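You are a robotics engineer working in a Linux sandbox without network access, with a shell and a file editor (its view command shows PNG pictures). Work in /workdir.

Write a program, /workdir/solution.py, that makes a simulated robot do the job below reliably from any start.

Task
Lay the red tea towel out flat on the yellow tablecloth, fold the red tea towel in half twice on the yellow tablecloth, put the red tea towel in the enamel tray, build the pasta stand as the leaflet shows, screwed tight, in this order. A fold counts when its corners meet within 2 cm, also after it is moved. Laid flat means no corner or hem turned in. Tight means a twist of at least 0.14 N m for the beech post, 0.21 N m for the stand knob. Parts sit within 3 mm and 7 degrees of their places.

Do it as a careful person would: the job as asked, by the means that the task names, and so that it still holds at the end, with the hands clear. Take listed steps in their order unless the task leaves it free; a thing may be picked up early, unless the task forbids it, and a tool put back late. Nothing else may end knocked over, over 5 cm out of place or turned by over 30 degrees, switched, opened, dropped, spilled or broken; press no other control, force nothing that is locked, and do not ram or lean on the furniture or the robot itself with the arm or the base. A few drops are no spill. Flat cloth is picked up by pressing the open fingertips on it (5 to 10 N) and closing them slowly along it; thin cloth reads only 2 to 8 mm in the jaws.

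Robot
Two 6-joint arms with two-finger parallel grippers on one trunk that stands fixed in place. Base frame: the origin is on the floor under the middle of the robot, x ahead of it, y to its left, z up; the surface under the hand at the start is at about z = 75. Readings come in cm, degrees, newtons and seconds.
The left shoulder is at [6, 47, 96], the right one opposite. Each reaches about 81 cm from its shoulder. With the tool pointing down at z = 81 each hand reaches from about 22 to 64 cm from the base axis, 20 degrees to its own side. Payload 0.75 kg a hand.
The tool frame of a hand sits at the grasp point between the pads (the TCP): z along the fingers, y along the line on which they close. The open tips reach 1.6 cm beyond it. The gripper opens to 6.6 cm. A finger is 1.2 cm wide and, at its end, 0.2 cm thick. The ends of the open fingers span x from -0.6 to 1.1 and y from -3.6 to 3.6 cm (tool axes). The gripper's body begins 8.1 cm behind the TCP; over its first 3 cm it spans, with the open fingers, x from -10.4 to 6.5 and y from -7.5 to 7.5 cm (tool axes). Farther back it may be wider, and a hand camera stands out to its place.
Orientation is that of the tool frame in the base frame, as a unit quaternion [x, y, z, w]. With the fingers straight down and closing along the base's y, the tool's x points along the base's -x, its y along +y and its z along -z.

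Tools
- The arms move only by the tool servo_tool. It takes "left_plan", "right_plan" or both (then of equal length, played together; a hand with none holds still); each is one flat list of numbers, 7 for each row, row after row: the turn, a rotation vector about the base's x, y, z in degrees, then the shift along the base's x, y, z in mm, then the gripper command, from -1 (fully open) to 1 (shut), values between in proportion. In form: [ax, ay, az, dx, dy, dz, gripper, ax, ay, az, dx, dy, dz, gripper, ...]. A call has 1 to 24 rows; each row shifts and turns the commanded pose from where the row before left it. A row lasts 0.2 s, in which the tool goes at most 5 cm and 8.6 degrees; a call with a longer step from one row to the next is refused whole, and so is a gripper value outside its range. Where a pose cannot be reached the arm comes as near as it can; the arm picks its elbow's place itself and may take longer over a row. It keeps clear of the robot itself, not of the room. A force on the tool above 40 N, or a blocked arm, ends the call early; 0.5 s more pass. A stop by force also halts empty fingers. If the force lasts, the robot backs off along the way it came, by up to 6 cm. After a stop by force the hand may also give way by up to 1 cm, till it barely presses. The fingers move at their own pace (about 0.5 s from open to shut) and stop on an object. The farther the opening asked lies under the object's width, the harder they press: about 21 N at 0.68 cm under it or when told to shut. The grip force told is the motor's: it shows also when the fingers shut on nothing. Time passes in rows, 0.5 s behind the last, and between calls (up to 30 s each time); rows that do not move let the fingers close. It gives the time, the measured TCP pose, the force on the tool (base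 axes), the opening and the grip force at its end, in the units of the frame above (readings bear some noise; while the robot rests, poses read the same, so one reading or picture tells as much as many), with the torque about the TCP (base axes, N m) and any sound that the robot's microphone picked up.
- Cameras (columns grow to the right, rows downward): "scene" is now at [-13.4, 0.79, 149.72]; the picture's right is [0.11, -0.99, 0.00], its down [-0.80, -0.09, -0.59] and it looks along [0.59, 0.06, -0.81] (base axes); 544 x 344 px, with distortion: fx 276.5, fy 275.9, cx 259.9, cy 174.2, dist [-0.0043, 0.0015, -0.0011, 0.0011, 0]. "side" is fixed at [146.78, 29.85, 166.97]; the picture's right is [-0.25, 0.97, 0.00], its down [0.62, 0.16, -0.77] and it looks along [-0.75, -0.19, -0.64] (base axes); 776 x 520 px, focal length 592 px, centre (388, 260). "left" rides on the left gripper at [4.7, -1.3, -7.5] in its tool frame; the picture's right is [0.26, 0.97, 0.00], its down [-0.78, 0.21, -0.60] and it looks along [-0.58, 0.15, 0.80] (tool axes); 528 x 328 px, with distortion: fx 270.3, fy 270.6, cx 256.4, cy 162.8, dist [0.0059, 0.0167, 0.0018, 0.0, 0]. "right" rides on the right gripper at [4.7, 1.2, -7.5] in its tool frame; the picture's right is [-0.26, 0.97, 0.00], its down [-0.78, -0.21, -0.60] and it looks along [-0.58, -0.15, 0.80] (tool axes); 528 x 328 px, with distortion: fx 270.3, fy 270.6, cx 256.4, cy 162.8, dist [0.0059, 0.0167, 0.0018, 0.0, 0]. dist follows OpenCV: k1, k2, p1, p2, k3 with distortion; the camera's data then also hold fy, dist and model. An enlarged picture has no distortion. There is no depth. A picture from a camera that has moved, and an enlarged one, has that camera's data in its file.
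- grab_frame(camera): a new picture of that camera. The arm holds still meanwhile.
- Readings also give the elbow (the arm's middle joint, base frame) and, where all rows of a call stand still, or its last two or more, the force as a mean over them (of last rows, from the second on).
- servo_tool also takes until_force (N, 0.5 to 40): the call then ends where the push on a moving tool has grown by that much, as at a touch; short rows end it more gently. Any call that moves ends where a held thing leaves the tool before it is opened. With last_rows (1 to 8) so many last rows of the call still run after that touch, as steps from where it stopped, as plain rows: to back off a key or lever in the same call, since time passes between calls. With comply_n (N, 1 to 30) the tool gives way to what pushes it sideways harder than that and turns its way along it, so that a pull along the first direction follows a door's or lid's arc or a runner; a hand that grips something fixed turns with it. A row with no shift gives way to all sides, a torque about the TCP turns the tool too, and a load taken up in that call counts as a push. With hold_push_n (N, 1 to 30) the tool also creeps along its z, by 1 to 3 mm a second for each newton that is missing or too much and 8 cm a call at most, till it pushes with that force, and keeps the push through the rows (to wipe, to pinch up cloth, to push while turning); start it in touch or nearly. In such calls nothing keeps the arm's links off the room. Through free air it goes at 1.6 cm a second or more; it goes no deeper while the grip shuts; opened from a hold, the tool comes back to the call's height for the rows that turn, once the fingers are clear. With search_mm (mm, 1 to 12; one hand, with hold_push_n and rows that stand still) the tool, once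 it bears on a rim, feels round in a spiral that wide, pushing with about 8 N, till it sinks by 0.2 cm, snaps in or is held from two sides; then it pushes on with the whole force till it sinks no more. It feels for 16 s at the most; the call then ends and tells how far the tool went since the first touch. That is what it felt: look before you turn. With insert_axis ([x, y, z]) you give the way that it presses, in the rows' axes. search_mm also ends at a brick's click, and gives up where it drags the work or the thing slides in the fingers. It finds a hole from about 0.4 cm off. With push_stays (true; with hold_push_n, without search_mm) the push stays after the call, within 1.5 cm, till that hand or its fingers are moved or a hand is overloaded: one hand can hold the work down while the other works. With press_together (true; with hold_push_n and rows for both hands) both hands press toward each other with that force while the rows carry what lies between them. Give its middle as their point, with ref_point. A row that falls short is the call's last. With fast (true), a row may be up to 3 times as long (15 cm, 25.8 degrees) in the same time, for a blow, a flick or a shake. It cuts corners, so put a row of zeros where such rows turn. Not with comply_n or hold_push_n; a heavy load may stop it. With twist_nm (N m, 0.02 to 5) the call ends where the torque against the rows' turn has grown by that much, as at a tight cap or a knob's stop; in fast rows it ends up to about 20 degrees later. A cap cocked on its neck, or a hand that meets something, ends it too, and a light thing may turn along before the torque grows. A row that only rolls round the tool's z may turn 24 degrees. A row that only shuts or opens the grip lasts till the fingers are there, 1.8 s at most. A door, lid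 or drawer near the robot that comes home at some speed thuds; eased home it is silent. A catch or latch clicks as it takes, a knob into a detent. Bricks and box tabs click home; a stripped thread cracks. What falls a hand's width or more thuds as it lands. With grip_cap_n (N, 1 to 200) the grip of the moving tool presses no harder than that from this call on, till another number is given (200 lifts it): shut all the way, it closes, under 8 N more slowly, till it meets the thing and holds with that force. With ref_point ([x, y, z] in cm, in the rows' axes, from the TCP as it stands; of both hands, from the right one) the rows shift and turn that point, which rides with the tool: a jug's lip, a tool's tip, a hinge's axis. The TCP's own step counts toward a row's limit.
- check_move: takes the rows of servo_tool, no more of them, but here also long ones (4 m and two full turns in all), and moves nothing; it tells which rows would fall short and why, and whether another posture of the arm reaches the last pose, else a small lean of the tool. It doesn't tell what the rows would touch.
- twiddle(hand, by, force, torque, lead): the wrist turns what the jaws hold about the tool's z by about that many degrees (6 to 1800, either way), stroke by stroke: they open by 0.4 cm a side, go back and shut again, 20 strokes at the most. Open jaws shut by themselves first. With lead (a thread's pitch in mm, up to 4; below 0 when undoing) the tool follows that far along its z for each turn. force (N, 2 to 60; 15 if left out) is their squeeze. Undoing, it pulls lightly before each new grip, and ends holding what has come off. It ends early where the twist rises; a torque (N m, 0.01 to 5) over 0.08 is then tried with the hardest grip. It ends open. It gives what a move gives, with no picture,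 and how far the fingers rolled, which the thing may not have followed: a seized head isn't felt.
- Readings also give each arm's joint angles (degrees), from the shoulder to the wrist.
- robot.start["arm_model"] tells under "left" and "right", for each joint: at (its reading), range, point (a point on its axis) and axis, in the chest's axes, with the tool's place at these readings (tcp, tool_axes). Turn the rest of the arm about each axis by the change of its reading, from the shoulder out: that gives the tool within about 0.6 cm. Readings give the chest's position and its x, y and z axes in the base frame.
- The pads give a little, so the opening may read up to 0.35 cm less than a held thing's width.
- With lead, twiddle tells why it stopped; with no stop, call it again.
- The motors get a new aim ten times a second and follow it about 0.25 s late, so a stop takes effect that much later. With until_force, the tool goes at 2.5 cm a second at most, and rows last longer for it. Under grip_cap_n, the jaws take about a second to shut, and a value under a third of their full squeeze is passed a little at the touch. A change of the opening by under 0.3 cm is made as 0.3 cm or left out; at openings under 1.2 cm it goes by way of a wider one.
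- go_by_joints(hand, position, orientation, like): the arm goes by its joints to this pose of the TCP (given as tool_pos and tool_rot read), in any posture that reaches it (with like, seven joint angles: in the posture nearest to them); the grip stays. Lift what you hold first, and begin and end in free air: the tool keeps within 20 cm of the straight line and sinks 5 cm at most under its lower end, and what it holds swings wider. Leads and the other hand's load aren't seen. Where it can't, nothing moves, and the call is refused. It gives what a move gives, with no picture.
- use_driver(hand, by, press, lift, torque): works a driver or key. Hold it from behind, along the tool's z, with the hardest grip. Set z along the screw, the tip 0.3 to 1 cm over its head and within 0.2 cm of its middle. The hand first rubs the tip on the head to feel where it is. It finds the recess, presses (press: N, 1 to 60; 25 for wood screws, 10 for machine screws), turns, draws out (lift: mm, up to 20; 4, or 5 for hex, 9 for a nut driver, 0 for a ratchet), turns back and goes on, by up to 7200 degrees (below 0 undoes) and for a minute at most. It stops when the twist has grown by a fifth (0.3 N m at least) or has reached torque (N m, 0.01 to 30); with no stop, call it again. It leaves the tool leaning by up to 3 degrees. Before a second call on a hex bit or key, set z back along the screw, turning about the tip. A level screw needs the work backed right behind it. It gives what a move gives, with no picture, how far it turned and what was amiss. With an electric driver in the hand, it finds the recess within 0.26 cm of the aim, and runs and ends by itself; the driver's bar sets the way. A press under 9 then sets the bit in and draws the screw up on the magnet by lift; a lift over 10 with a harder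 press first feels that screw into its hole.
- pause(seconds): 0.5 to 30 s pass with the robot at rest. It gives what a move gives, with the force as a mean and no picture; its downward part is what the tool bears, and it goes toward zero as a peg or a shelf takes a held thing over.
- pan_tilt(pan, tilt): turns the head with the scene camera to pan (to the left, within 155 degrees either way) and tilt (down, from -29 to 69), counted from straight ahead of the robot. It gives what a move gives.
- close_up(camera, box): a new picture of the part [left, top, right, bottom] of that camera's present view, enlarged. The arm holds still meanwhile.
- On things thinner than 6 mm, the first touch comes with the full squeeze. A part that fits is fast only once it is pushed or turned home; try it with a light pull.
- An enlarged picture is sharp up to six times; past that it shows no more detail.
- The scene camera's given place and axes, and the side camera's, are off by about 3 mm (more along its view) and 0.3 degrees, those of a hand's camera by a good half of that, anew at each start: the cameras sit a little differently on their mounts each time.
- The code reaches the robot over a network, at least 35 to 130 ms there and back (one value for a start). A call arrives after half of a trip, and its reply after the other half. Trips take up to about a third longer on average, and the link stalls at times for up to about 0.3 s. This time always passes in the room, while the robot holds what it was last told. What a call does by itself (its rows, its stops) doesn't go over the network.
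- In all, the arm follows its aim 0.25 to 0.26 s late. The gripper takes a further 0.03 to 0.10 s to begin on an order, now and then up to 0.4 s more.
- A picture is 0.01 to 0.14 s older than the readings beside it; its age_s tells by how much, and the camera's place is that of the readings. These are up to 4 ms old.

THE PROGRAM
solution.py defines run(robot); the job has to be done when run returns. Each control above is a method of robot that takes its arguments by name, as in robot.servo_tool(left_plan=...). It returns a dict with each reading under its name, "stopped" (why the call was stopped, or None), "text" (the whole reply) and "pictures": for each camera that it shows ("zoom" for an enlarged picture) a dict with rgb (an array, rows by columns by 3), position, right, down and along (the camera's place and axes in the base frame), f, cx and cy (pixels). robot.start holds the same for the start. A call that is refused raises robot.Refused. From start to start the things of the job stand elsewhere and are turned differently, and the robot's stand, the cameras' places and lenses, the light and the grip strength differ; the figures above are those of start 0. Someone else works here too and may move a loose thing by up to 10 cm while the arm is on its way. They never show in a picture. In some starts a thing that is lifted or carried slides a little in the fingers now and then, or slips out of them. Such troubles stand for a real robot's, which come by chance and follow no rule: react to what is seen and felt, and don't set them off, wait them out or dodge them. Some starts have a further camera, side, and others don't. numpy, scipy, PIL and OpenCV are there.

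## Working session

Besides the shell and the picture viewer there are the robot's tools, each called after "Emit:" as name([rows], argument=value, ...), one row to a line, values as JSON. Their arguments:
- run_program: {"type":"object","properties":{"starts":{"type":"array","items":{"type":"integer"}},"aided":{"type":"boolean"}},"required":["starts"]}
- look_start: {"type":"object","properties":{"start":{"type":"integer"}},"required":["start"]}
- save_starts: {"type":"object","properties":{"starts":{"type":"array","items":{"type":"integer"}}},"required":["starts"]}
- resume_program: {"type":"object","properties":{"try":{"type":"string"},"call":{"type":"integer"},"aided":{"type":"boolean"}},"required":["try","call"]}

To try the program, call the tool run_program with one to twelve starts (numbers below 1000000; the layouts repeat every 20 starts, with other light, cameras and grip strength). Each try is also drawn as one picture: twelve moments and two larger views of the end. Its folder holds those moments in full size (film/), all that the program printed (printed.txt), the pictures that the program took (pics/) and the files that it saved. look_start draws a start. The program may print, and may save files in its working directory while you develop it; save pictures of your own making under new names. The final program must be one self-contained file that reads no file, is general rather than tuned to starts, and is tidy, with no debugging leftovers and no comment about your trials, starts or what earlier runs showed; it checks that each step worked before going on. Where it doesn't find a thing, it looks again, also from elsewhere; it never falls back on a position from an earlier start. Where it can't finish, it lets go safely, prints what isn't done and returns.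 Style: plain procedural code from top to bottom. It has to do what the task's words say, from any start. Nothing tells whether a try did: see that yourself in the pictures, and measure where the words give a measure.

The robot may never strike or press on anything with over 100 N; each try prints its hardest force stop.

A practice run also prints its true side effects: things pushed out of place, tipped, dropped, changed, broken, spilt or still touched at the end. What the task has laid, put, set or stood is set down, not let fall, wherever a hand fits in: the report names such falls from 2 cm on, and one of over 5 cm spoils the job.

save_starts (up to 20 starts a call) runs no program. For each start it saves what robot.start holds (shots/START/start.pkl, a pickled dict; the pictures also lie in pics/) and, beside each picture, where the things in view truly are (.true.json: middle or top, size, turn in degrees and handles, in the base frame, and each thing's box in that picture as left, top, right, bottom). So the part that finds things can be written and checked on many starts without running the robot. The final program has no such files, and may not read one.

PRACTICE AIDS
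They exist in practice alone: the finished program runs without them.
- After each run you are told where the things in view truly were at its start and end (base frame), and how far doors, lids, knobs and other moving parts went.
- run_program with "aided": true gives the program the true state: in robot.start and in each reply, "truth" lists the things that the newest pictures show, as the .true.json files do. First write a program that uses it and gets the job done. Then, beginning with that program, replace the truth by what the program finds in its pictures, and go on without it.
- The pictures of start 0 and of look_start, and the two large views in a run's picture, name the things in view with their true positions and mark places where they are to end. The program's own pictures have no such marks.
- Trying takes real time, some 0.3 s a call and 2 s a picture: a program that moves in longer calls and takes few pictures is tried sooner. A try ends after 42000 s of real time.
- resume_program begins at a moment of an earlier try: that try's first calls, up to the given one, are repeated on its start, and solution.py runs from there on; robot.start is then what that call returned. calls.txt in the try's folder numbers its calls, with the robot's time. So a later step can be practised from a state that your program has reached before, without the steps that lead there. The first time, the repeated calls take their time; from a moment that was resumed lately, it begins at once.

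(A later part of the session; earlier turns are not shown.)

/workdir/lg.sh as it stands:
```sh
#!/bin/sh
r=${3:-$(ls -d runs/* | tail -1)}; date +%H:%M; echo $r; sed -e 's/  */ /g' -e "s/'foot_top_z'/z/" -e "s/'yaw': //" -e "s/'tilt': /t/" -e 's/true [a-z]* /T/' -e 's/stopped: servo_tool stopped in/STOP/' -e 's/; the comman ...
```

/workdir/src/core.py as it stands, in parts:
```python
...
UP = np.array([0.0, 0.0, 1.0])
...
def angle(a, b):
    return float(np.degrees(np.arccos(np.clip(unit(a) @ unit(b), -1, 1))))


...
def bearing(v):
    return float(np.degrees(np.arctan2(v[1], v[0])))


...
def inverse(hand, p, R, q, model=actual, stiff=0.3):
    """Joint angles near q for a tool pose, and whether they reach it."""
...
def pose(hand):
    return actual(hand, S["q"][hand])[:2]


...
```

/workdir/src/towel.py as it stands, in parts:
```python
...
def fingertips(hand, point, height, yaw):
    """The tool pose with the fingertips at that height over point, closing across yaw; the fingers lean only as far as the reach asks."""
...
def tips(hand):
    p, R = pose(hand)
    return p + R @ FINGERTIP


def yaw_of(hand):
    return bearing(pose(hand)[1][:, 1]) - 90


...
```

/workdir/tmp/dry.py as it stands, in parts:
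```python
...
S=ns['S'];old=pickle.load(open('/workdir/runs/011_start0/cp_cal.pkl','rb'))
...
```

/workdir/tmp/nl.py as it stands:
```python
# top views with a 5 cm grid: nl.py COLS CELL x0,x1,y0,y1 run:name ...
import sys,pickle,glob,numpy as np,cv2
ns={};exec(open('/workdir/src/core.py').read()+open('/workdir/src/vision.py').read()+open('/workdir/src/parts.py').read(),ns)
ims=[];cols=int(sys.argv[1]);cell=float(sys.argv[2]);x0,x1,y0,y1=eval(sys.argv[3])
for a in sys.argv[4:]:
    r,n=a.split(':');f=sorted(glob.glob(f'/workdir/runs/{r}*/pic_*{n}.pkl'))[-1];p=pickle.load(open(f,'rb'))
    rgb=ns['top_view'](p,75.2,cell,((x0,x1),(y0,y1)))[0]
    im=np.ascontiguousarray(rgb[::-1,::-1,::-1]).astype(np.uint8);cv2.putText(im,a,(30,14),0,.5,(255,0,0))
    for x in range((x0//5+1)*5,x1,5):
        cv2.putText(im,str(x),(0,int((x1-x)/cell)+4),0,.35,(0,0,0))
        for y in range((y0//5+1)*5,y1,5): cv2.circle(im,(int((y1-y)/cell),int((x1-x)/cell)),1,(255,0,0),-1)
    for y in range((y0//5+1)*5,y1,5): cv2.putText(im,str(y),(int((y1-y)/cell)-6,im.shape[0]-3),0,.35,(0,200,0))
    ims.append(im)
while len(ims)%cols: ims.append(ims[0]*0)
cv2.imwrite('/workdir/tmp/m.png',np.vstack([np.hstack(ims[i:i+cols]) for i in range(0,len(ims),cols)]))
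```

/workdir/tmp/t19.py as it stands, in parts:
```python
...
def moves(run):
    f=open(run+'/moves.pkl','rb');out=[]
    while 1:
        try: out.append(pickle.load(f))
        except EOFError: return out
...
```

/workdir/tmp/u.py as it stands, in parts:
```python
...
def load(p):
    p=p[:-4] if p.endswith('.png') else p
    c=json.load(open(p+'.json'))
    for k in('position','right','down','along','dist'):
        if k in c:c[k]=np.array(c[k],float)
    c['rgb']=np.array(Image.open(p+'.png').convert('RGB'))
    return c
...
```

Emit:
run_program(starts=[1,2], aided=true)

```text
start 1: the program ran to its end; ended at 502 s after 268 calls; force stops 0; side effects: none; picture: runs/074_start1/film.png
truly, at the start (base frame, cm): red tea towel middle [44.4, 25.1, 75.9], its own corners [[26.8, 29.2, 75.1], [27.8, 15.8, 75.1], [62.3, 22.8, 75.1], [57.6, 36.5, 75.1]], 52% lying open; yellow tablecloth top [58.6, 16.1, 75.0], turned -90.0 degrees; towel tray top [38.9, 52.2, 75.4], turned -88.0 degrees; marble foot middle [50.1, 3.1, 77.6], turned -90.0 degrees; walnut hub middle [34.6, 5.1, 77.0], turned -90.0 degrees; brass washer middle [49.1, -12.9, 76.9], turned -90.0 degrees; drying rod middle [36.1, -2.4, 77.1], turned -90.0 degrees; drying rod middle [36.1, -6.2, 77.1], turned -90.0 degrees; drying rod middle [36.1, -10.0, 77.1], turned -90.0 degrees; drying rod middle [36.1, -13.8, 77.1], turned -90.0 degrees; drying rod middle [36.1, -17.6, 77.1], turned -90.0 degrees; drying rod middle [36.1, -21.4, 77.1], turned -90.0 degrees; drying rod middle [36.1, -25.2, 77.1], turned -90.0 degrees; drying rod middle [36.1, -29.0, 77.1], turned -90.0 degrees; beech post middle [55.6, -17.8, 77.7], turned 0.0 degrees; stand knob middle [49.1, -20.9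, 77.4], turned -90.0 degrees
truly, at the end (base frame, cm): red tea towel middle [27.7, 28.3, 75.9], its own corners [[25.3, 51.3, 75.1], [37.9, 38.1, 75.1], [23.8, 10.2, 75.1], [39.4, 21.2, 75.1]], 44% lying open; yellow tablecloth top [58.6, 16.1, 75.0], turned -90.0 degrees; towel tray top [38.8, 51.5, 75.4], turned -87.0 degrees; marble foot middle [50.1, 3.1, 77.6], turned -90.0 degrees; walnut hub middle [34.6, 5.1, 77.0], turned -90.0 degrees; brass washer middle [49.1, -12.9, 76.9], turned -90.0 degrees; drying rod middle [36.1, -2.4, 77.1], turned -90.0 degrees; drying rod middle [36.1, -6.2, 77.1], turned -90.0 degrees; drying rod middle [36.1, -10.0, 77.1], turned -90.0 degrees; drying rod middle [36.1, -13.8, 77.1], turned -90.0 degrees; drying rod middle [36.1, -17.6, 77.1], turned -90.0 degrees; drying rod middle [36.1, -21.4, 77.1], turned -90.0 degrees; drying rod middle [36.1, -25.2, 77.1], turned -90.0 degrees; drying rod middle [36.1, -29.0, 77.1], turned -90.0 degrees; beech post middle [55.6, -17.8, 77.7], turned 0.0 degrees; stand knob middle [49.1, -20.9, 77.4], turned -90.0 degrees
Trying again: the right arm does not reach [31.0, 18.0, 78.0].
Trying again: no corner of the towel came free.
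Trying again: no corner of the towel came free.
Stopped, because a hand did not get hold of the towel. Not done: laying the towel flat, folding it twice and putting it in the tray; building the pasta stand.

start 2: the program ran to its end; ended at 57 s after 32 calls; force stops 0; side effects: none; picture: runs/074_start2/film.png
truly, at the start (base frame, cm): red tea towel middle [39.4, 23.3, 76.2], its own corners [[22.1, 29.7, 75.1], [22.0, 16.5, 75.1], [56.8, 18.7, 75.1], [54.0, 33.0, 75.1]], 48% lying open; yellow tablecloth top [58.6, 16.1, 75.0], turned -90.0 degrees; towel tray top [41.1, 51.1, 75.4], turned -90.0 degrees; marble foot middle [50.1, 3.1, 77.6], turned -90.0 degrees; walnut hub middle [34.6, 5.1, 77.0], turned -90.0 degrees; brass washer middle [49.1, -12.9, 76.9], turned -90.0 degrees; drying rod middle [36.1, -2.4, 77.1], turned -90.0 degrees; drying rod middle [36.1, -6.2, 77.1], turned -90.0 degrees; drying rod middle [36.1, -10.0, 77.1], turned -90.0 degrees; drying rod middle [36.1, -13.8, 77.1], turned -90.0 degrees; drying rod middle [36.1, -17.6, 77.1], turned -90.0 degrees; drying rod middle [36.1, -21.4, 77.1], turned -90.0 degrees; drying rod middle [36.1, -25.2, 77.1], turned -90.0 degrees; drying rod middle [36.1, -29.0, 77.1], turned -90.0 degrees; beech post middle [55.6, -17.8, 77.7], turned 0.0 degrees; stand knob middle [49.1, -20.9, 77.4], turned -90.0 degrees
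truly, at the end (base frame, cm): red tea towel middle [39.4, 23.3, 76.2], its own corners [[22.1, 29.7, 75.1], [22.0, 16.5, 75.1], [56.8, 18.7, 75.1], [54.0, 33.0, 75.1]], 48% lying open; yellow tablecloth top [58.6, 16.1, 75.0], turned -90.0 degrees; towel tray top [41.1, 51.1, 75.4], turned -90.0 degrees; marble foot middle [50.1, 3.1, 77.6], turned -90.0 degrees; walnut hub middle [34.6, 5.1, 77.0], turned -90.0 degrees; brass washer middle [49.1, -12.9, 76.9], turned -90.0 degrees; drying rod middle [36.1, -2.4, 77.1], turned -90.0 degrees; drying rod middle [36.1, -6.2, 77.1], turned -90.0 degrees; drying rod middle [36.1, -10.0, 77.1], turned -90.0 degrees; drying rod middle [36.1, -13.8, 77.1], turned -90.0 degrees; drying rod middle [36.1, -17.6, 77.1], turned -90.0 degrees; drying rod middle [36.1, -21.4, 77.1], turned -90.0 degrees; drying rod middle [36.1, -25.2, 77.1], turned -90.0 degrees; drying rod middle [36.1, -29.0, 77.1], turned -90.0 degrees; beech post middle [55.6, -17.8, 77.7], turned 0.0 degrees; stand knob middle [49.1, -20.9, 77.4], turned -90.0 degrees
The left hand stays where it is: an arm was stopped on its way.
Stopped, because an arm was stopped on its way. Not done: laying the towel flat, folding it twice and putting it in the tray; building the pasta stand.
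```

```bash
cd /workdir && ./lg.sh 'exact\|stroked\| bear\| rim\|drawn left\|hang left\|vacated 0' 170 runs/074_start1; cat runs/074_start2/log.txt | cut -c1-250; tail -8 runs/074_start2/calls.txt | cut -c1-200
```

```text
21:58
runs/074_start1
36#26 left [-0.17 -0.41 -0.54 0.8 -0.83 1.99 -0.27 0.15 -0.17 0.82 0.04 -0.18 0.07 0.16]
82#45 right [0.21 0.34 -0.44 -0.89 -3.24 -0.4 -1. 0.04 0.1 -0.13 -0. -0.3 -0.03 0.]
90#46 checkpoint cal
93#48 edge 22.5 11.5
93#49 tray (array([38.97, 52.07, 75.]), np.float64(2.0454049110412598))
106#57 tray (array([46.65, 58.75, 75.]), np.float64(0.0))
106#58 seen 28.2 16.1 75.1 | 62.7 23.1 75.1 | 58.0 36.8 75.1 | 27.2 29.4 75.1 | open 0.52 top 78.7 seen (28.0 15.7) (64.6 21.3) (58.4 35.9) (26.9 32.4)
106#58 flat? [0.7 11.84 5.97 10.95] 0.53 0.5
106#59 seen 28.2 16.1 75.1 | 62.7 23.1 75.1 | 58.0 36.8 75.1 | 27.2 29.4 75.1 | open 0.52 top 78.7 seen (28.1 15.6) (64.6 21.3) (58.4 35.8) (26.9 32.3)
121#67 pinched left [31.2 30.8 75.3] t0.12 o0.56 F[-2.5 0.3 4.7] right [32.3 18.9 75.5] t-0.03 o1.36 F[-2.1 0.1 9.2]
121#67 AGAIN the right arm does not reach [31.0, 18.0, 78.0]
126#70 seen 30.7 16.6 75.1 | 62.5 22.9 75.1 | 58.3 37.5 75.1 | 30.0 31.4 75.1 | open 0.53 top 78.4 seen (30.3 17.9) (63.6 21.2) (58.8 36.7) (30.3 33.4)
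141#77 pinched left [44.6 24.5 75.3] t0.91 o0.88 F[-3.7 0.9 4.3] right [26.5 -12.2 91.5] t-0.85 o0.0 F[3.5 5.5 -0.]
156#84 seen 52.8 23.1 75.5 | 53.1 14.2 75.3 | 50.4 16.6 75.9 | 56.2 26.2 75.1 | open 0.26 top 80.4 seen (51.2 16.8) (72.0 22.4) (70.9 21.6) (58.8 33.2)
162#87 seen 52.6 23.1 75.4 | 53.0 13.8 75.3 | 50.4 16.4 75.9 | 56.1 26.2 75.1 | open 0.29 top 79.6 seen (51.9 15.7) (67.7 16.6) (73.8 26.1) (56.9 33.0)
174#94 pinched left [56.4 16.6 75.5] t0.05 o1.01 F[-9.1 4. 5.5] right [26.4 -12.2 91.3] t-0.85 o0.0 F[3.4 6.2 -0.1]
189#101 seen 27.7 23.1 75.6 | 46.1 20.9 75.2 | 65.9 27.2 79.3 | 46.4 23.1 75.5 | open 0.46 top 79.8 seen (27.8 23.0) (52.8 19.0) (68.0 26.0) (47.6 35.6)
194#104 seen 27.7 23.1 75.6 | 46.0 20.9 75.1 | 68.6 29.1 76.8 | 46.4 23.1 75.3 | open 0.46 top 78.9 seen (27.8 23.0) (52.8 19.0) (69.0 28.8) (47.4 35.8)
207#111 pinched left [32.5 25.3 75.1] t-0.26 o0.27 F[-2.7 0.7 4.2] right [26.4 -12.2 91.1] t-0.90 o0.0 F[3.2 5.1 0.4]
222#118 seen 66.9 26.6 78.0 | 36.6 20.6 75.1 | 31.8 10.8 76.5 | 47.9 40.0 75.6 | open 0.6 top 79.0 seen (32.3 11.8) (42.1 6.0) (70.6 24.0) (47.4 40.7)
222#118 rope 37.69
222#118 AGAIN no corner of the towel came free
227#121 seen 67.8 27.6 77.4 | 36.6 20.6 75.1 | 31.8 10.8 76.5 | 47.9 40.0 75.6 | open 0.61 top 79.0 seen (32.3 11.8) (42.3 6.0) (71.8 25.8) (46.6 41.0)
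236#126 STOP row 11 (left hand): the held thing left the tool
239#128 pinched left [58.1 25.3 75.4] t-1.38 o0.32 F[-6.5 2.6 4.3] right [26.5 -12.1 91.1] t-0.86 o0.0 F[0.6 1.5 1.4]
254#135 seen 57.9 27.6 75.1 | 50.8 24.1 75.1 | 47.1 23.1 75.1 | 56.4 32.9 76.0 | open 0.31 top 80.2 seen (43.4 15.0) (64.6 16.4) (68.0 21.3) (58.0 33.6)
260#138 seen 58.0 27.6 75.1 | 50.6 24.2 75.1 | 47.1 23.1 75.1 | 56.1 33.0 75.7 | open 0.32 top 79.8 seen (43.9 14.7) (67.6 17.8) (66.5 33.3) (56.8 33.2)
272#144 pinched left [49.3 18.1 75.3] t-0.53 o0.39 F[0.2 -1.2 4.7] right [26.5 -12.1 90.8] t-0.85 o0.0 F[0.5 1.3 2.3]
287#151 seen 35.5 13.7 75.1 | 65.4 35.0 76.0 | 63.0 31.8 76.9 | 33.8 30.2 75.1 | open 0.54 top 79.5 seen (38.4 10.6) (71.8 22.4) (66.2 33.1) (34.3 30.3)
292#154 seen 35.5 13.7 75.1 | 65.5 35.0 75.4 | 63.9 32.1 77.7 | 33.8 30.2 75.1 | open 0.56 top 78.8 seen (38.4 10.6) (72.3 22.4) (68.0 33.3) (34.3 30.2)
303#160 pinched left [40.5 15. 75.2] t-0.38 o1.11 F[-5.2 2.1 6.1] right [26.5 -12.1 90.7] t-0.91 o0.0 F[0.8 1.2 2.4]
318#167 seen 66.7 26.1 77.1 | 35.4 24.2 75.1 | 38.0 22.4 75.1 | 58.1 33.6 75.6 | open 0.31 top 80.3 seen (39.7 12.8) (71.6 24.0) (59.0 32.4) (37.6 24.5)
318#167 rope 31.59
318#167 AGAIN no corner of the towel came free
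324#170 seen 67.7 25.6 78.1 | 35.4 24.2 75.1 | 38.0 22.4 75.1 | 58.1 33.8 75.6 | open 0.33 top 79.1 seen (40.4 13.4) (72.4 24.4) (61.6 32.3) (37.7 24.6)
337#177 pinched left [62.9 26.3 75.8] t0.44 o1.15 F[-11.1 1.8 5.4] right [26.5 -12.1 90.4] t-0.93 o0.0 F[0.8 1.2 2.4]
352#184 seen 72.7 26.4 75.1 | 47.7 34.4 75.1 | 43.6 30.6 75.1 | 59.4 20.6 75.1 | open 0.32 top 80.6 seen (44.3 21.9) (67.2 16.6) (75.2 26.6) (47.6 34.0)
357#187 seen 73.2 26.8 75.1 | 47.7 34.4 75.1 | 43.6 30.6 75.1 | 59.3 20.6 75.1 | open 0.33 top 80.7 seen (44.1 21.8) (67.2 16.6) (74.6 27.4) (45.7 34.5)
369#193 pinched left [47.6 25.8 75.4] t0.17 o0.46 F[-3.8 -0.5 6.5] right [26.5 -12.1 90.] t-0.87 o0.0 F[0.4 1. 2.4]
384#200 seen 36.7 20.1 76.3 | 66.0 33.6 76.2 | 63.4 34.0 75.4 | 35.2 12.2 75.5 | open 0.38 top 79.1 seen (36.2 12.0) (68.8 23.8) (62.5 35.2) (37.8 26.6)
390#203 seen 36.7 20.1 76.3 | 66.3 34.0 75.4 | 63.3 34.2 75.1 | 35.3 12.2 75.5 | open 0.4 top 78.0 seen (35.8 12.0) (72.0 23.8) (63.8 33.6) (37.8 26.6)
402#209 pinched left [39.3 15.2 75.1] t-0.42 o0.2 F[-2.2 -0.1 5.] right [26.5 -12.1 89.6] t-0.86 o0.0 F[0.1 0.9 2.6]
416#216 seen 43.6 25.6 75.1 | 25.2 12.2 75.1 | 41.6 20.4 75.1 | 66.9 26.4 78.4 | open 0.39 top 79.7 seen (25.6 12.8) (43.0 10.6) (69.8 25.2) (38.0 24.0)
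416#216 rope 43.69
432#226 pinched left [67.3 25.8 76.4] t-15.54 o0.15 F[-9.2 3.1 1.8] right [30.8 13.8 75.4] t-0.49 o0.41 F[0.8 2.9 7.5]
440#229 spread left [44.8 50.9 105.1] t0.40 o0.15 F[-5.1 -0.2 -2.8] right [45.2 13.4 105.] t-25.52 o0.32 F[-6.7 -8.9 -2.8]
441#230 spread left [44.8 51.7 105.1] t0.36 o0.15 F[-5.1 -1.1 -1.5] right [45.2 13.4 105.] t-25.52 o0.32 F[-8. -9.2 -2.9]
442#231 spread left [44.7 52.8 104.9] t0.66 o0.15 F[-6.2 -1.5 -2.6] right [45.2 13.4 105.] t-25.52 o0.32 F[-6.5 -9.4 -2.8]
443#232 spread left [44.8 53.8 105.] t0.37 o0.15 F[-5.9 -2.7 -4.3] right [45.2 13.4 105.] t-25.52 o0.32 F[-6.9 -8.4 -2.2]
444#233 spread left [44.9 54.9 105.] t0.33 o0.15 F[-6.4 -1.9 -3.4] right [45.2 13.4 105.] t-25.51 o0.32 F[-6.2 -9.1 -2.3]
445#234 spread left [44.8 55.6 105.] t0.34 o0.15 F[-6. -3.6 -3.5] right [45.2 13.4 105.] t-25.47 o0.32 F[-6.8 -8.5 -3.4]
446#235 spread left [44.9 56.5 105.1] t0.39 o0.15 F[-6.9 -4.1 -3.3] right [45.2 13.4 105.] t-25.45 o0.32 F[-7.3 -8.2 -3.3]
454#240 seen 39.4 37.8 75.1 | 25.5 13.8 78.2 | 39.9 21.4 75.1 | 25.3 51.9 75.1 | open 0.43 top 81.2 seen (26.4 15.3) (33.0 17.8) (40.3 36.7) (23.4 49.6)
478#255 tray (array([46.7, 58.8, 75.]), np.float64(0.0))
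493#264 tray (array([38.85, 51.28, 75.]), np.float64(2.7263128757476807))
493#264 FAILED a hand did not get hold of the towel
493#264 checkpoint failed
[37#26 44] left [-0.17 -0.68  0.2   2.07 -1.36  1.33 -0.41  0.41 -0.46 -0.06 -0.06  0.2   0.07 -0.4 ]
[46#27 51]   stopped: servo_tool stopped in row 24 (left hand): the arm was blocked; the commanded pose is now the measured one
[46#27 51] FAILED an arm was stopped on its way
[46#27 51] checkpoint failed
[54#30 58]   stopped: servo_tool stopped in row 7 (left hand): the arm was blocked; the commanded pose is now the measured one
25 37.4 s servo_tool
26 37.5 s grab_frame
27 45.7 s servo_tool
28 46.5 s servo_tool
29 51.9 s servo_tool
30 54.4 s servo_tool
31 55.2 s servo_tool
32 57.2 s servo_tool
```

View /workdir/runs/074_start2/film.png

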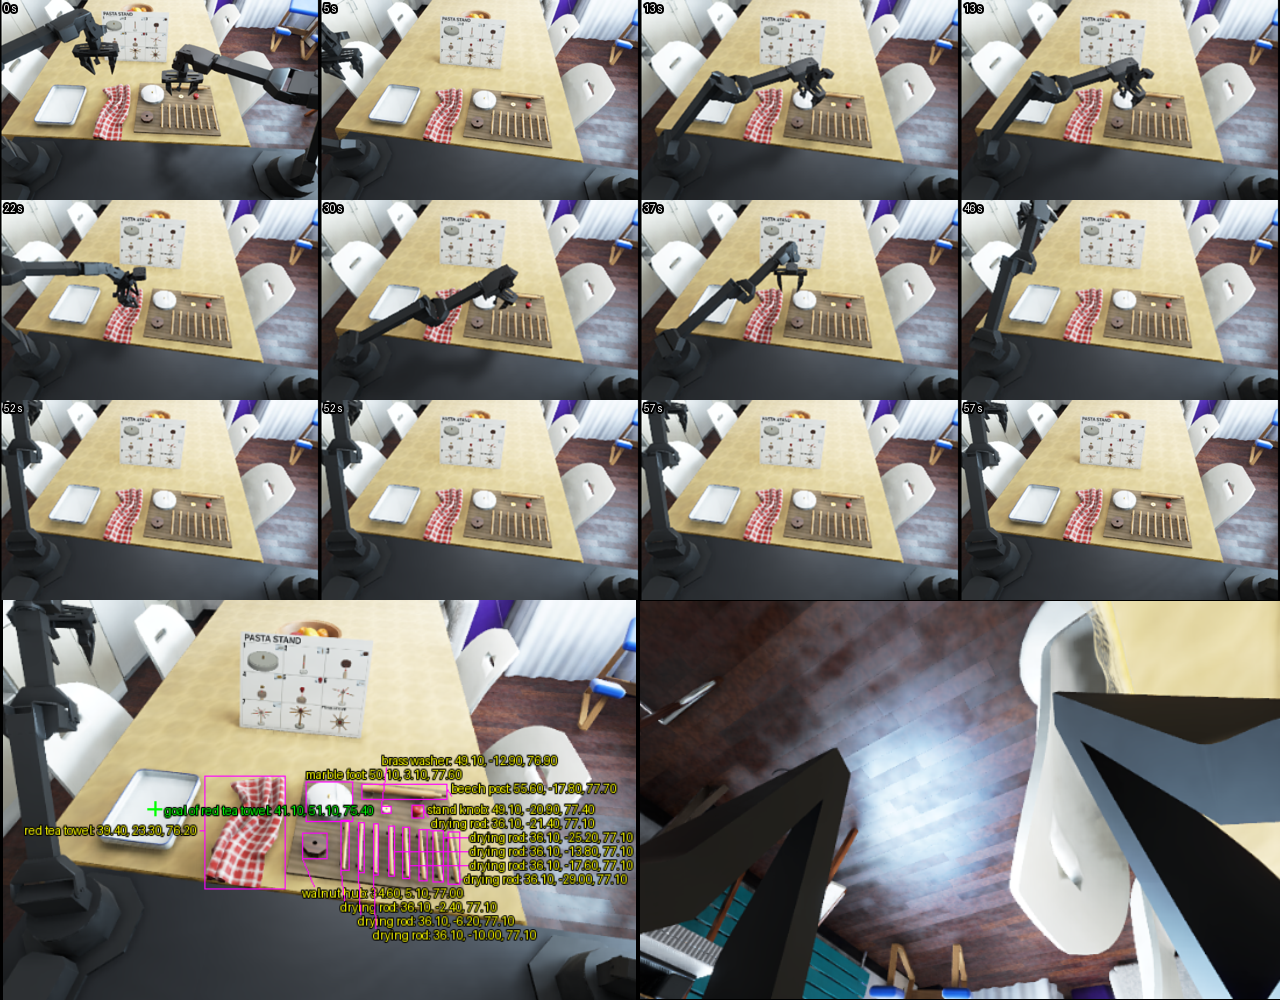

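```bash
cd /workdir && python3 - <<'E'
import pickle,numpy as np
np.set_printoptions(precision=1,suppress=True,linewidth=200)
f=open('runs/074_start2/moves.pkl','rb')
try:
  while 1:
    c,b,w,a,k=pickle.load(f)
    if c>=23:
      for h in w: print(c,h,len(w[h]),'from',b[h][0],'to',w[h][-1],'got',a[h][0],'F',a[h][2],a[h][3])
      if c==27: print(w['left'][::3])
except EOFError: pass
E
sed -n '/^def park/,/^def /p' src/vision.py; sed -n '/^VIEWS/,/^$/p' src/parts.py; sed -n '/^def calibrate/,/^def /p' src/parts.py
```

```text
23 left 10 from [ 62.2  66.7   5.5 -13.9 113.   30.6] to [ 48.4  38.4  54.7  -2.   88.7 -43.1] got [ 36.2  67.9   8.5  35.6 126.5 -54.5] F [ 20.5 -18.6   9.9] [-0.05, -0.16, 0.14]
25 left 9 from [ 36.2  67.9   8.5  35.6 126.5 -54.5] to [  45.4   56.5   24.5   -2.1  100.8 -121.2] got [  38.2   68.1    8.5   20.5  125.9 -122.8] F [ 21.6 -19.    4.6] [-0.44, -0.42, 0.22]
27 left 15 from [  38.2   68.1    8.5   20.5  125.9 -122.8] to [-16.4 -17.  109.3  -2.2  89.6  -2.9] got [  9.1  50.9   8.6 -48.6 126.8 -58.5] F [1.  0.2 0.5] [0.04, -0.04, 0.06]
[[  38.2   67.     5.    23.1  123.  -118.3]
 [  26.5   49.    27.4   17.7  115.8  -93.6]
 [  14.8   31.    49.7   12.3  108.7  -68.9]
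 [   3.1   13.    72.1    6.9  101.5  -44.1]
 [  -8.6   -5.    94.4    1.5   94.3  -19.4]]
30 left 16 from [  9.1  50.9   8.8 -48.4 126.8 -58.3] to [-16.4 -17.  109.3  -2.2  89.6  -2.9] got [-16.4  43.5   8.5  -7.1 125.4  -6.5] F [5.5 2.4 5.3] [0.21, -0.45, -0.01]
32 right 5 from [-18.3 -18.3 109.4   0.9  88.8  -3.5] to [-17.7 -18.2 110.8  -0.   87.4  -2.8] got [-17.6 -18.2 110.8   0.   87.5  -2.8] F [ 5.2 -2.1  2.2] [0.09, 0.1, -0.01]
def park(*hands, height=TABLE + 20):
    """Takes hands up and out of the scene camera's way."""
    sides = {hand: np.sign(shoulder(hand)[1]) for hand in hands or HANDS}
    travel({hand: (shoulder(hand) + vec(25, 8 * side, 9), tool(15 * side)) for hand, side in sides.items()}, height)
VIEWS = dict(right=((3, 0, 0, 0, 25), (3, 2, 95, 0, 25), (3, 10, 50, 30, 30), (0, -6, -35, 10, 22), (5, -2, 130, 0, 23), (5, 0, -60, -10, 27), (0, 10, 75, 40, 28)),
             left=((3, 10, -50, 0, 24), (3, 10, -120, 5, 26), (0, 8, -80, 30, 34), (3, 13, 5, 0, 25), (3, 10, -40, 30, 30), (3, 14, -90, 0, 27), (3, 14, -165, 0, 25)))
def calibrate(hand, views):
    """Looks at the known parts from several postures and works out the arm's errors."""
    centre = np.mean([p for p, _ in S["parts"].values()], 0)
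    for dx, dy, yaw, lean, distance in views:
        p, R = viewpoint(hand, centre + vec(dx, dy, 0), yaw, lean, distance)
        p = drawn_in(hand, p, R)
        if posture(hand, p, R) is not None:
            travel({hand: (p, R)}, step=4.0)
            pic = look(hand)
            check_mount(hand, pic)
            sure = sum(bool(old["sight"]) for old in S["sights"][hand]) > 1
            sight(mounted(pic), 1.2 if sure else 2.5)
            S["sights"][hand].append(pic)
            solve_errors(hand)
    for pic in S["sights"][hand]:
        sight(mounted(pic), 0.6)
    return solve_errors(hand)


HEAD = 8, 50  # pan and tilt from which the scene camera sees the whole work area


def table_views():
```

```bash
cd /workdir && cat > tmp/mv.py <<'E'
import pickle,numpy as np,sys,glob
np.set_printoptions(precision=1,suppress=True,linewidth=200)
def moves(r):
  f=open(r+'/moves.pkl','rb')
  try:
    while 1: yield pickle.load(f)
  except EOFError: pass
if __name__=='__main__':
  for c,b,w,a,k in moves(glob.glob('runs/'+sys.argv[1]+'*')[0]):
    if int(sys.argv[2])<=c<=int(sys.argv[3]):
      for h in w: print(c,h,len(w[h]),'to',w[h][-1],'got',a[h][0],'min',w[h][:,2].min().round(1),'F',a[h][2])
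E
python3 tmp/mv.py 074_start2 10 22; python3 - <<'E'
import sys;sys.path.append('tmp')
from mv import *
for r in sorted(glob.glob('runs/0[5-7]*')):
  try:
    m={h:sorted((round(a[h][0][2],1),round(w[h][-1][2],1),round(w[h][:,2].min(),1),c) for c,b,w,a,k in moves(r) if h in w)[:2] for h in('left','right')}
    if any(x and x[0][0]<36 for x in m.values()): print(r,{h:[tuple(map(float,t)) for t in v] for h,v in m.items()})
  except Exception as e: pass
E
grep -n "REACH\|drawn_in\|posture(" src/stand.py src/parts.py src/vision.py; python3 -c "
import pickle;s=pickle.load(open('shots/0/start.pkl','rb'));print(s['arm_model']['left']['range'])"
```

```text
13 left 17 to [54.4 50.9 36.9 -0.  92.2  4.4] got [54.5 50.9 39.4 -0.4 91.3  4.5] min 36.9 F [-5.5  8.3 -0.8]
15 left 10 to [ 46.   52.7  31.2   2.6  96.5 -75.2] got [ 45.1  60.2  17.    4.9 105.  -74.6] min 31.2 F [-5.6  3.9 -0.8]
17 left 13 to [ 41.4   5.6 113.1  26.   42.5 -57.9] got [ 42.2   4.6 112.4  23.1  43.5 -55. ] min 24.4 F [ 4.  -3.6  1.1]
19 left 15 to [ 55.8  57.5  22.6  -1.9 101.9  59.3] got [ 56.3  63.3  13.1  -3.5 107.6  58.9] min 22.6 F [-1.7  1.9  0.1]
21 left 12 to [ 65.1  13.1 108.  -24.2  35.1  39.1] got [ 62.2  66.7   5.5 -13.9 113.   30.6] min 21.0 F [ 14.2 -29.    8.1]
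runs/059_start0 {'left': [(100.1, 101.8, 101.8, 82.0), (102.2, 102.2, 102.2, 81.0)], 'right': [(33.9, 44.3, 44.1, 56.0), (43.3, 44.2, 44.2, 74.0)]}
runs/062_start0 {'left': [(104.8, 105.2, 105.2, 83.0), (104.9, 105.5, 105.5, 81.0)], 'right': [(32.5, 43.2, 43.1, 58.0), (43.0, 43.1, 43.1, 67.0)]}
runs/065_start0 {'left': [(49.7, 51.8, 51.8, 102.0), (52.5, 53.9, 53.9, 101.0)], 'right': [(35.0, 43.8, 43.4, 124.0), (40.9, 42.8, 42.8, 142.0)]}
runs/073_start1 {'left': [(22.5, 30.1, 30.1, 25.0), (23.6, 31.6, 31.6, 15.0)], 'right': [(28.5, 41.2, 41.2, 41.0), (32.3, 43.4, 40.1, 93.0)]}
runs/074_start1 {'left': [(19.3, 30.0, 30.0, 25.0), (24.0, 31.7, 31.7, 15.0)], 'right': [(29.3, 41.3, 41.3, 41.0), (35.7, 42.8, 40.4, 227.0)]}
runs/074_start2 {'left': [(5.5, 108.0, 21.0, 21.0), (8.5, 24.5, 9.2, 25.0)], 'right': [(109.4, 110.8, 76.4, 1.0), (110.8, 110.8, 97.0, 32.0)]}
src/stand.py:53:    travel({hand: (drawn_in(hand, p - 7 * R[:, 2], R), R)}, TABLE + height, opening=OPEN)
src/stand.py:117:        if norm(point - axes @ (grip_point + 20 * UP) - shoulder(hand)) < REACH - spare:
src/stand.py:358:    travel({"left": (drawn_in("left", at_height(S["parts"][name][0], TABLE + 30), tool(0)), tool(0))}, TABLE + 31)
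src/parts.py:189:        p = drawn_in(hand, p, R)
src/parts.py:190:        if posture(hand, p, R) is not None:
[[-175.0, 175.0], [-104.0, 70.0], [0.0, 0.0], [2.0, 178.0], [-175.0, 175.0], [-105.0, 126.0], [-175.0, 175.0]]
```

```bash
cd /workdir && sed -n '/^def wind_to/,/^def /p' src/stand.py; grep -n "spare" src/stand.py; python3 tmp/nl.py 4 0.16 17,78,2,56 074_start1:70_scene 074_start1:84_scene 074_start1:101_scene 074_start1:118_scene 074_start1:135_scene 074_start1:151_scene 074_start1:167_scene 074_start1:184_scene 074_start1:200_scene 074_start1:216_scene 074_start1:240_scene 074_start1:255_scene
```

```text
def wind_to(hand, joint):
    """Rolls the free hand till its last joint has that angle; after this it is known exactly how the tool is aimed."""
    q = np.r_[S["q"][hand][:5], joint] - SAG
    p, R, _ = forward(hand, q)
    call("go_by_joints", hand=hand, position=p.tolist(), orientation=Rotation.from_matrix(R).as_quat().tolist(), like=np.insert(q, 2, 0).tolist())
    S["aim"][hand], S["slack"][hand] = R, np.zeros(6)


# ---------------------------------------------------------------- seeing the stand

ENTRY = dict(post=3.4, hub=24.35, washer=25.9, knob=25.9)  # the height over the table at which a part meets what it goes on
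SEAT = dict(post=2.2, hub=22.2, washer=24.4, knob=24.8)  # and the height at which it ends
TIGHT = dict(post=0.14, knob=0.21)  # N m
THREAD = 0.55  # how much higher a threaded part stands before it is turned
HOLES = SEAT["hub"] + 1.1
ROD, SOCKET, DROOP = 7.25, 1.63, 1.7  # half the length of a rod, how deep it goes into the hub, and how far it then hangs


def foot():
113:def leaning(hand, point, R, toward, spare=2.0, grip_point=ORIGIN):
117:        if norm(point - axes @ (grip_point + 20 * UP) - shoulder(hand)) < REACH - spare:
442:    snug, spare = False, 0.08
450:        tight = roll("left", 36, 1.5, twist_nm=TIGHT[name] * (1.1 + 3.5 * spare), hold_push_n=push)[1]
456:        snug, spare = False, spare / 2
```

View /workdir/tmp/m.png

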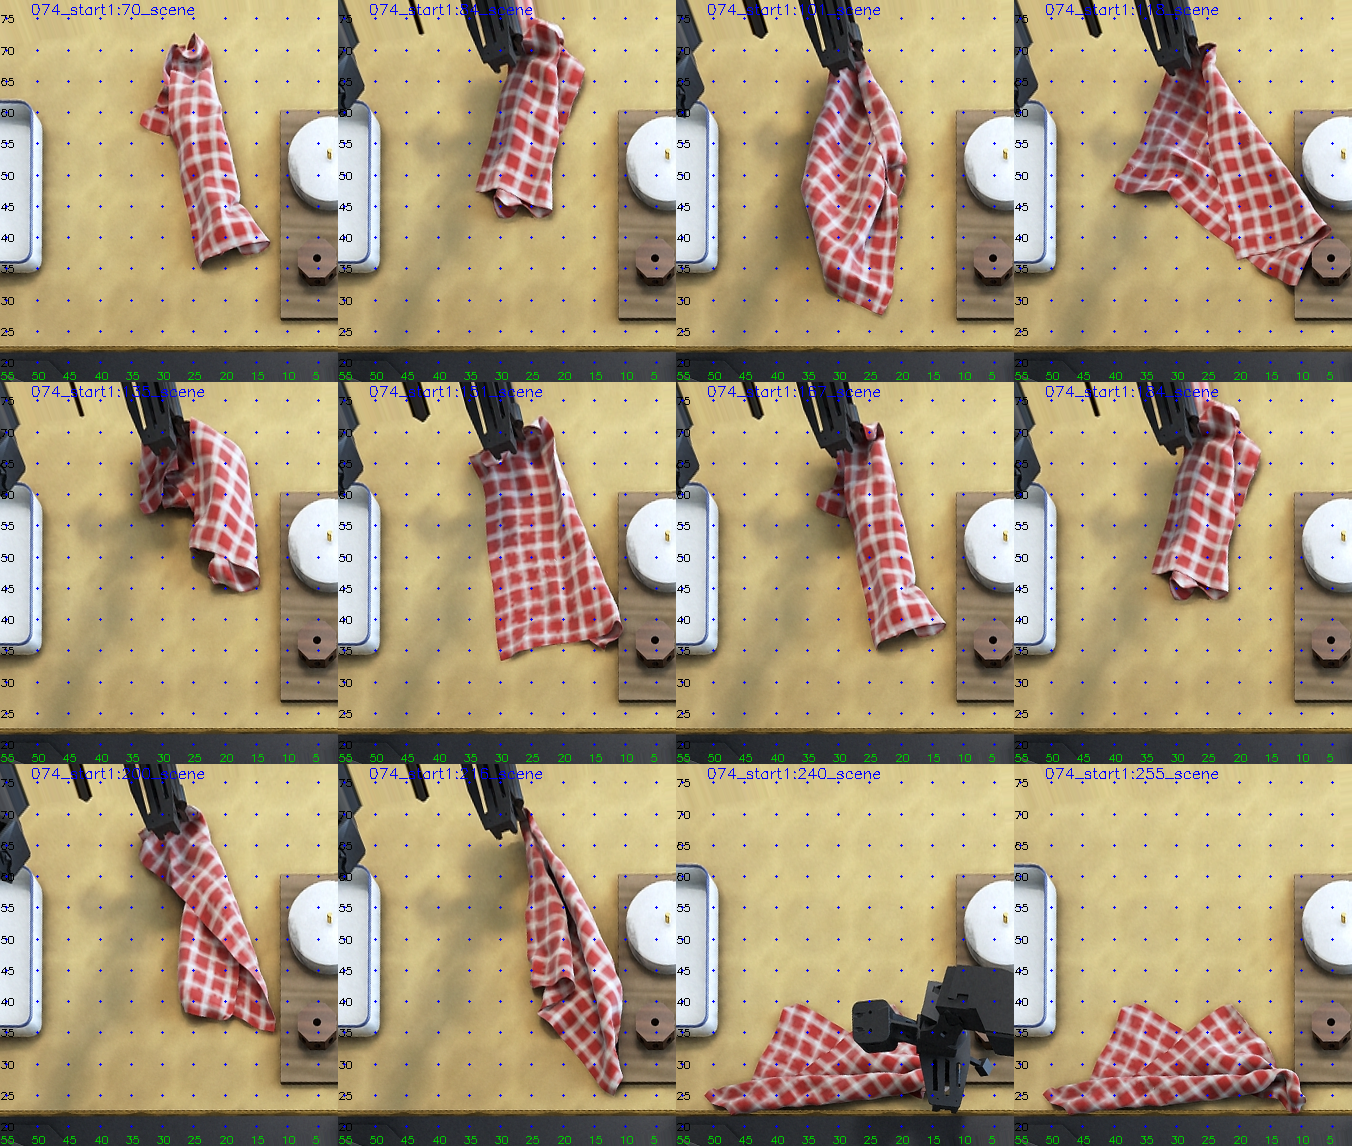

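```bash
cd /workdir && sed -i "s/pic_\*{n}.pkl'))\[-1\]/pic_*{n}.pkl'))[0]/" tmp/nl.py && cat tmp/u.py | head -30; cat > tmp/r1.py <<'E'
exec(open('/workdir/tmp/dry.py').read())
sys.path.append('/workdir/tmp');from mv import moves
old=pickle.load(open('/workdir/runs/074_start1/cp_cal.pkl','rb'));S['errors']=old['errors'];S['model']=old['model']
for c,b,w,a,k in moves('/workdir/runs/074_start1'):
    if 60<=c<=70 and 'right' in w: print(c,b['right'][0],w['right'][-1],a['right'][0]); q=b['right'][0]
S['q']['right']=q; print(tips('right'),yaw_of('right'),angle(pose('right')[1][:,2],-UP),bearing(pose('right')[1][:,2]))
for h in (0.7,1.5,4.5):
    p,R_=fingertips('right',tips('right'),h,yaw_of('right')); print(h,p,angle(R_[:,2],-UP),inverse('right',p,R_,q))
E
python3 tmp/r1.py
```

```text
import json,pickle,numpy as np,cv2,glob,os
from PIL import Image
def load(p):
    p=p[:-4] if p.endswith('.png') else p
    c=json.load(open(p+'.json'))
    for k in('position','right','down','along','dist'):
        if k in c:c[k]=np.array(c[k],float)
    c['rgb']=np.array(Image.open(p+'.png').convert('RGB'))
    return c
def proj(c,P):
    P=np.asarray(P,float);d=P-c['position']
    z=d@c['along'];x=d@c['right']/z;y=d@c['down']/z
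    if 'dist' in c:
        k1,k2,p1,p2,k3=c['dist'];r2=x*x+y*y;s=1+k1*r2+k2*r2**2+k3*r2**3
        x,y=x*s+2*p1*x*y+p2*(r2+2*x*x),y*s+p1*(r2+2*y*y)+2*p2*x*y
    return np.stack([c['cx']+c['f']*x,c['cy']+c.get('fy',c['f'])*y],-1)
def top(c,x0,x1,y0,y1,z,s):
    X,Y=np.meshgrid(np.arange(x1,x0,-1/s),np.arange(y1,y0,-1/s),indexing='ij')
    uv=proj(c,np.stack([X,Y,np.full_like(X,z)],-1)).astype(np.float32)
    return cv2.remap(c['rgb'],uv[...,0]-.5,uv[...,1]-.5,cv2.INTER_LINEAR)
def grid(im,x0,x1,y0,y1,s,step=10):
    im=im.copy()
    for x in range(int(np.ceil(x0/step))*step,int(x1),step):
        r=int((x1-x)*s);cv2.line(im,(0,r),(im.shape[1],r),(0,120,255),1);cv2.putText(im,str(x),(2,r-2),0,.4,(0,0,255),1)
    for y in range(int(np.ceil(y0/step))*step,int(y1),step):
        r=int((y1-y)*s);cv2.line(im,(r,0),(r,im.shape[0]),(0,120,255),1);cv2.putText(im,str(y),(r+2,12),0,.4,(0,0,255),1)
    return im
def show(ims,cols=2,out='/workdir/tmp/m.png',W=None):
    if W: ims=[cv2.resize(i,(W,int(i.shape[0]*W/i.shape[1])),interpolation=cv2.INTER_AREA if W<i.shape[1] else cv2.INTER_LINEAR) for i in ims]
    H=max(i.shape[0] for i in ims);W=max(i.shape[1] for i in ims)
60 [ 58.4  13.2  99.3   1.1  72.  -10.9] [ 62.7  59.4  49.3  32.   43.2 -49.2] [ 62.6  60.6  49.8  32.5  42.8 -49.6]
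62 [ 62.6  60.6  49.8  32.5  42.8 -49.6] [ 62.7  63.7  48.7  34.5  40.1 -52.3] [ 62.7  63.4  48.6  34.5  39.9 -52.2]
69 [ 61.1  69.4  38.6  35.9  43.1 -53.9] [ 58.8  13.1  98.1   1.   72.  -10.7] [ 58.7  14.2  96.1   0.3  73.2 -10.2]
[32.2 18.9 75.5] -265.41468159328804 42.57066669997235 94.10432618413591
0.7 [32.3 17.9 77. ] 48.00000000010319 (array([ 60.2,  67. ,  46. ,  48.9,  37.5, -66.7]), True)
1.5 [31.8 18.3 78. ] 36.00000000015773 (array([ 67.3,  66.6,  39.3,   1.7,  41.4, -27.1]), True)
4.5 [31.8 18.3 81. ] 36.00000000015773 (array([ 67.3,  63.6,  39.5,   1.6,  44.2, -27.1]), True)
```

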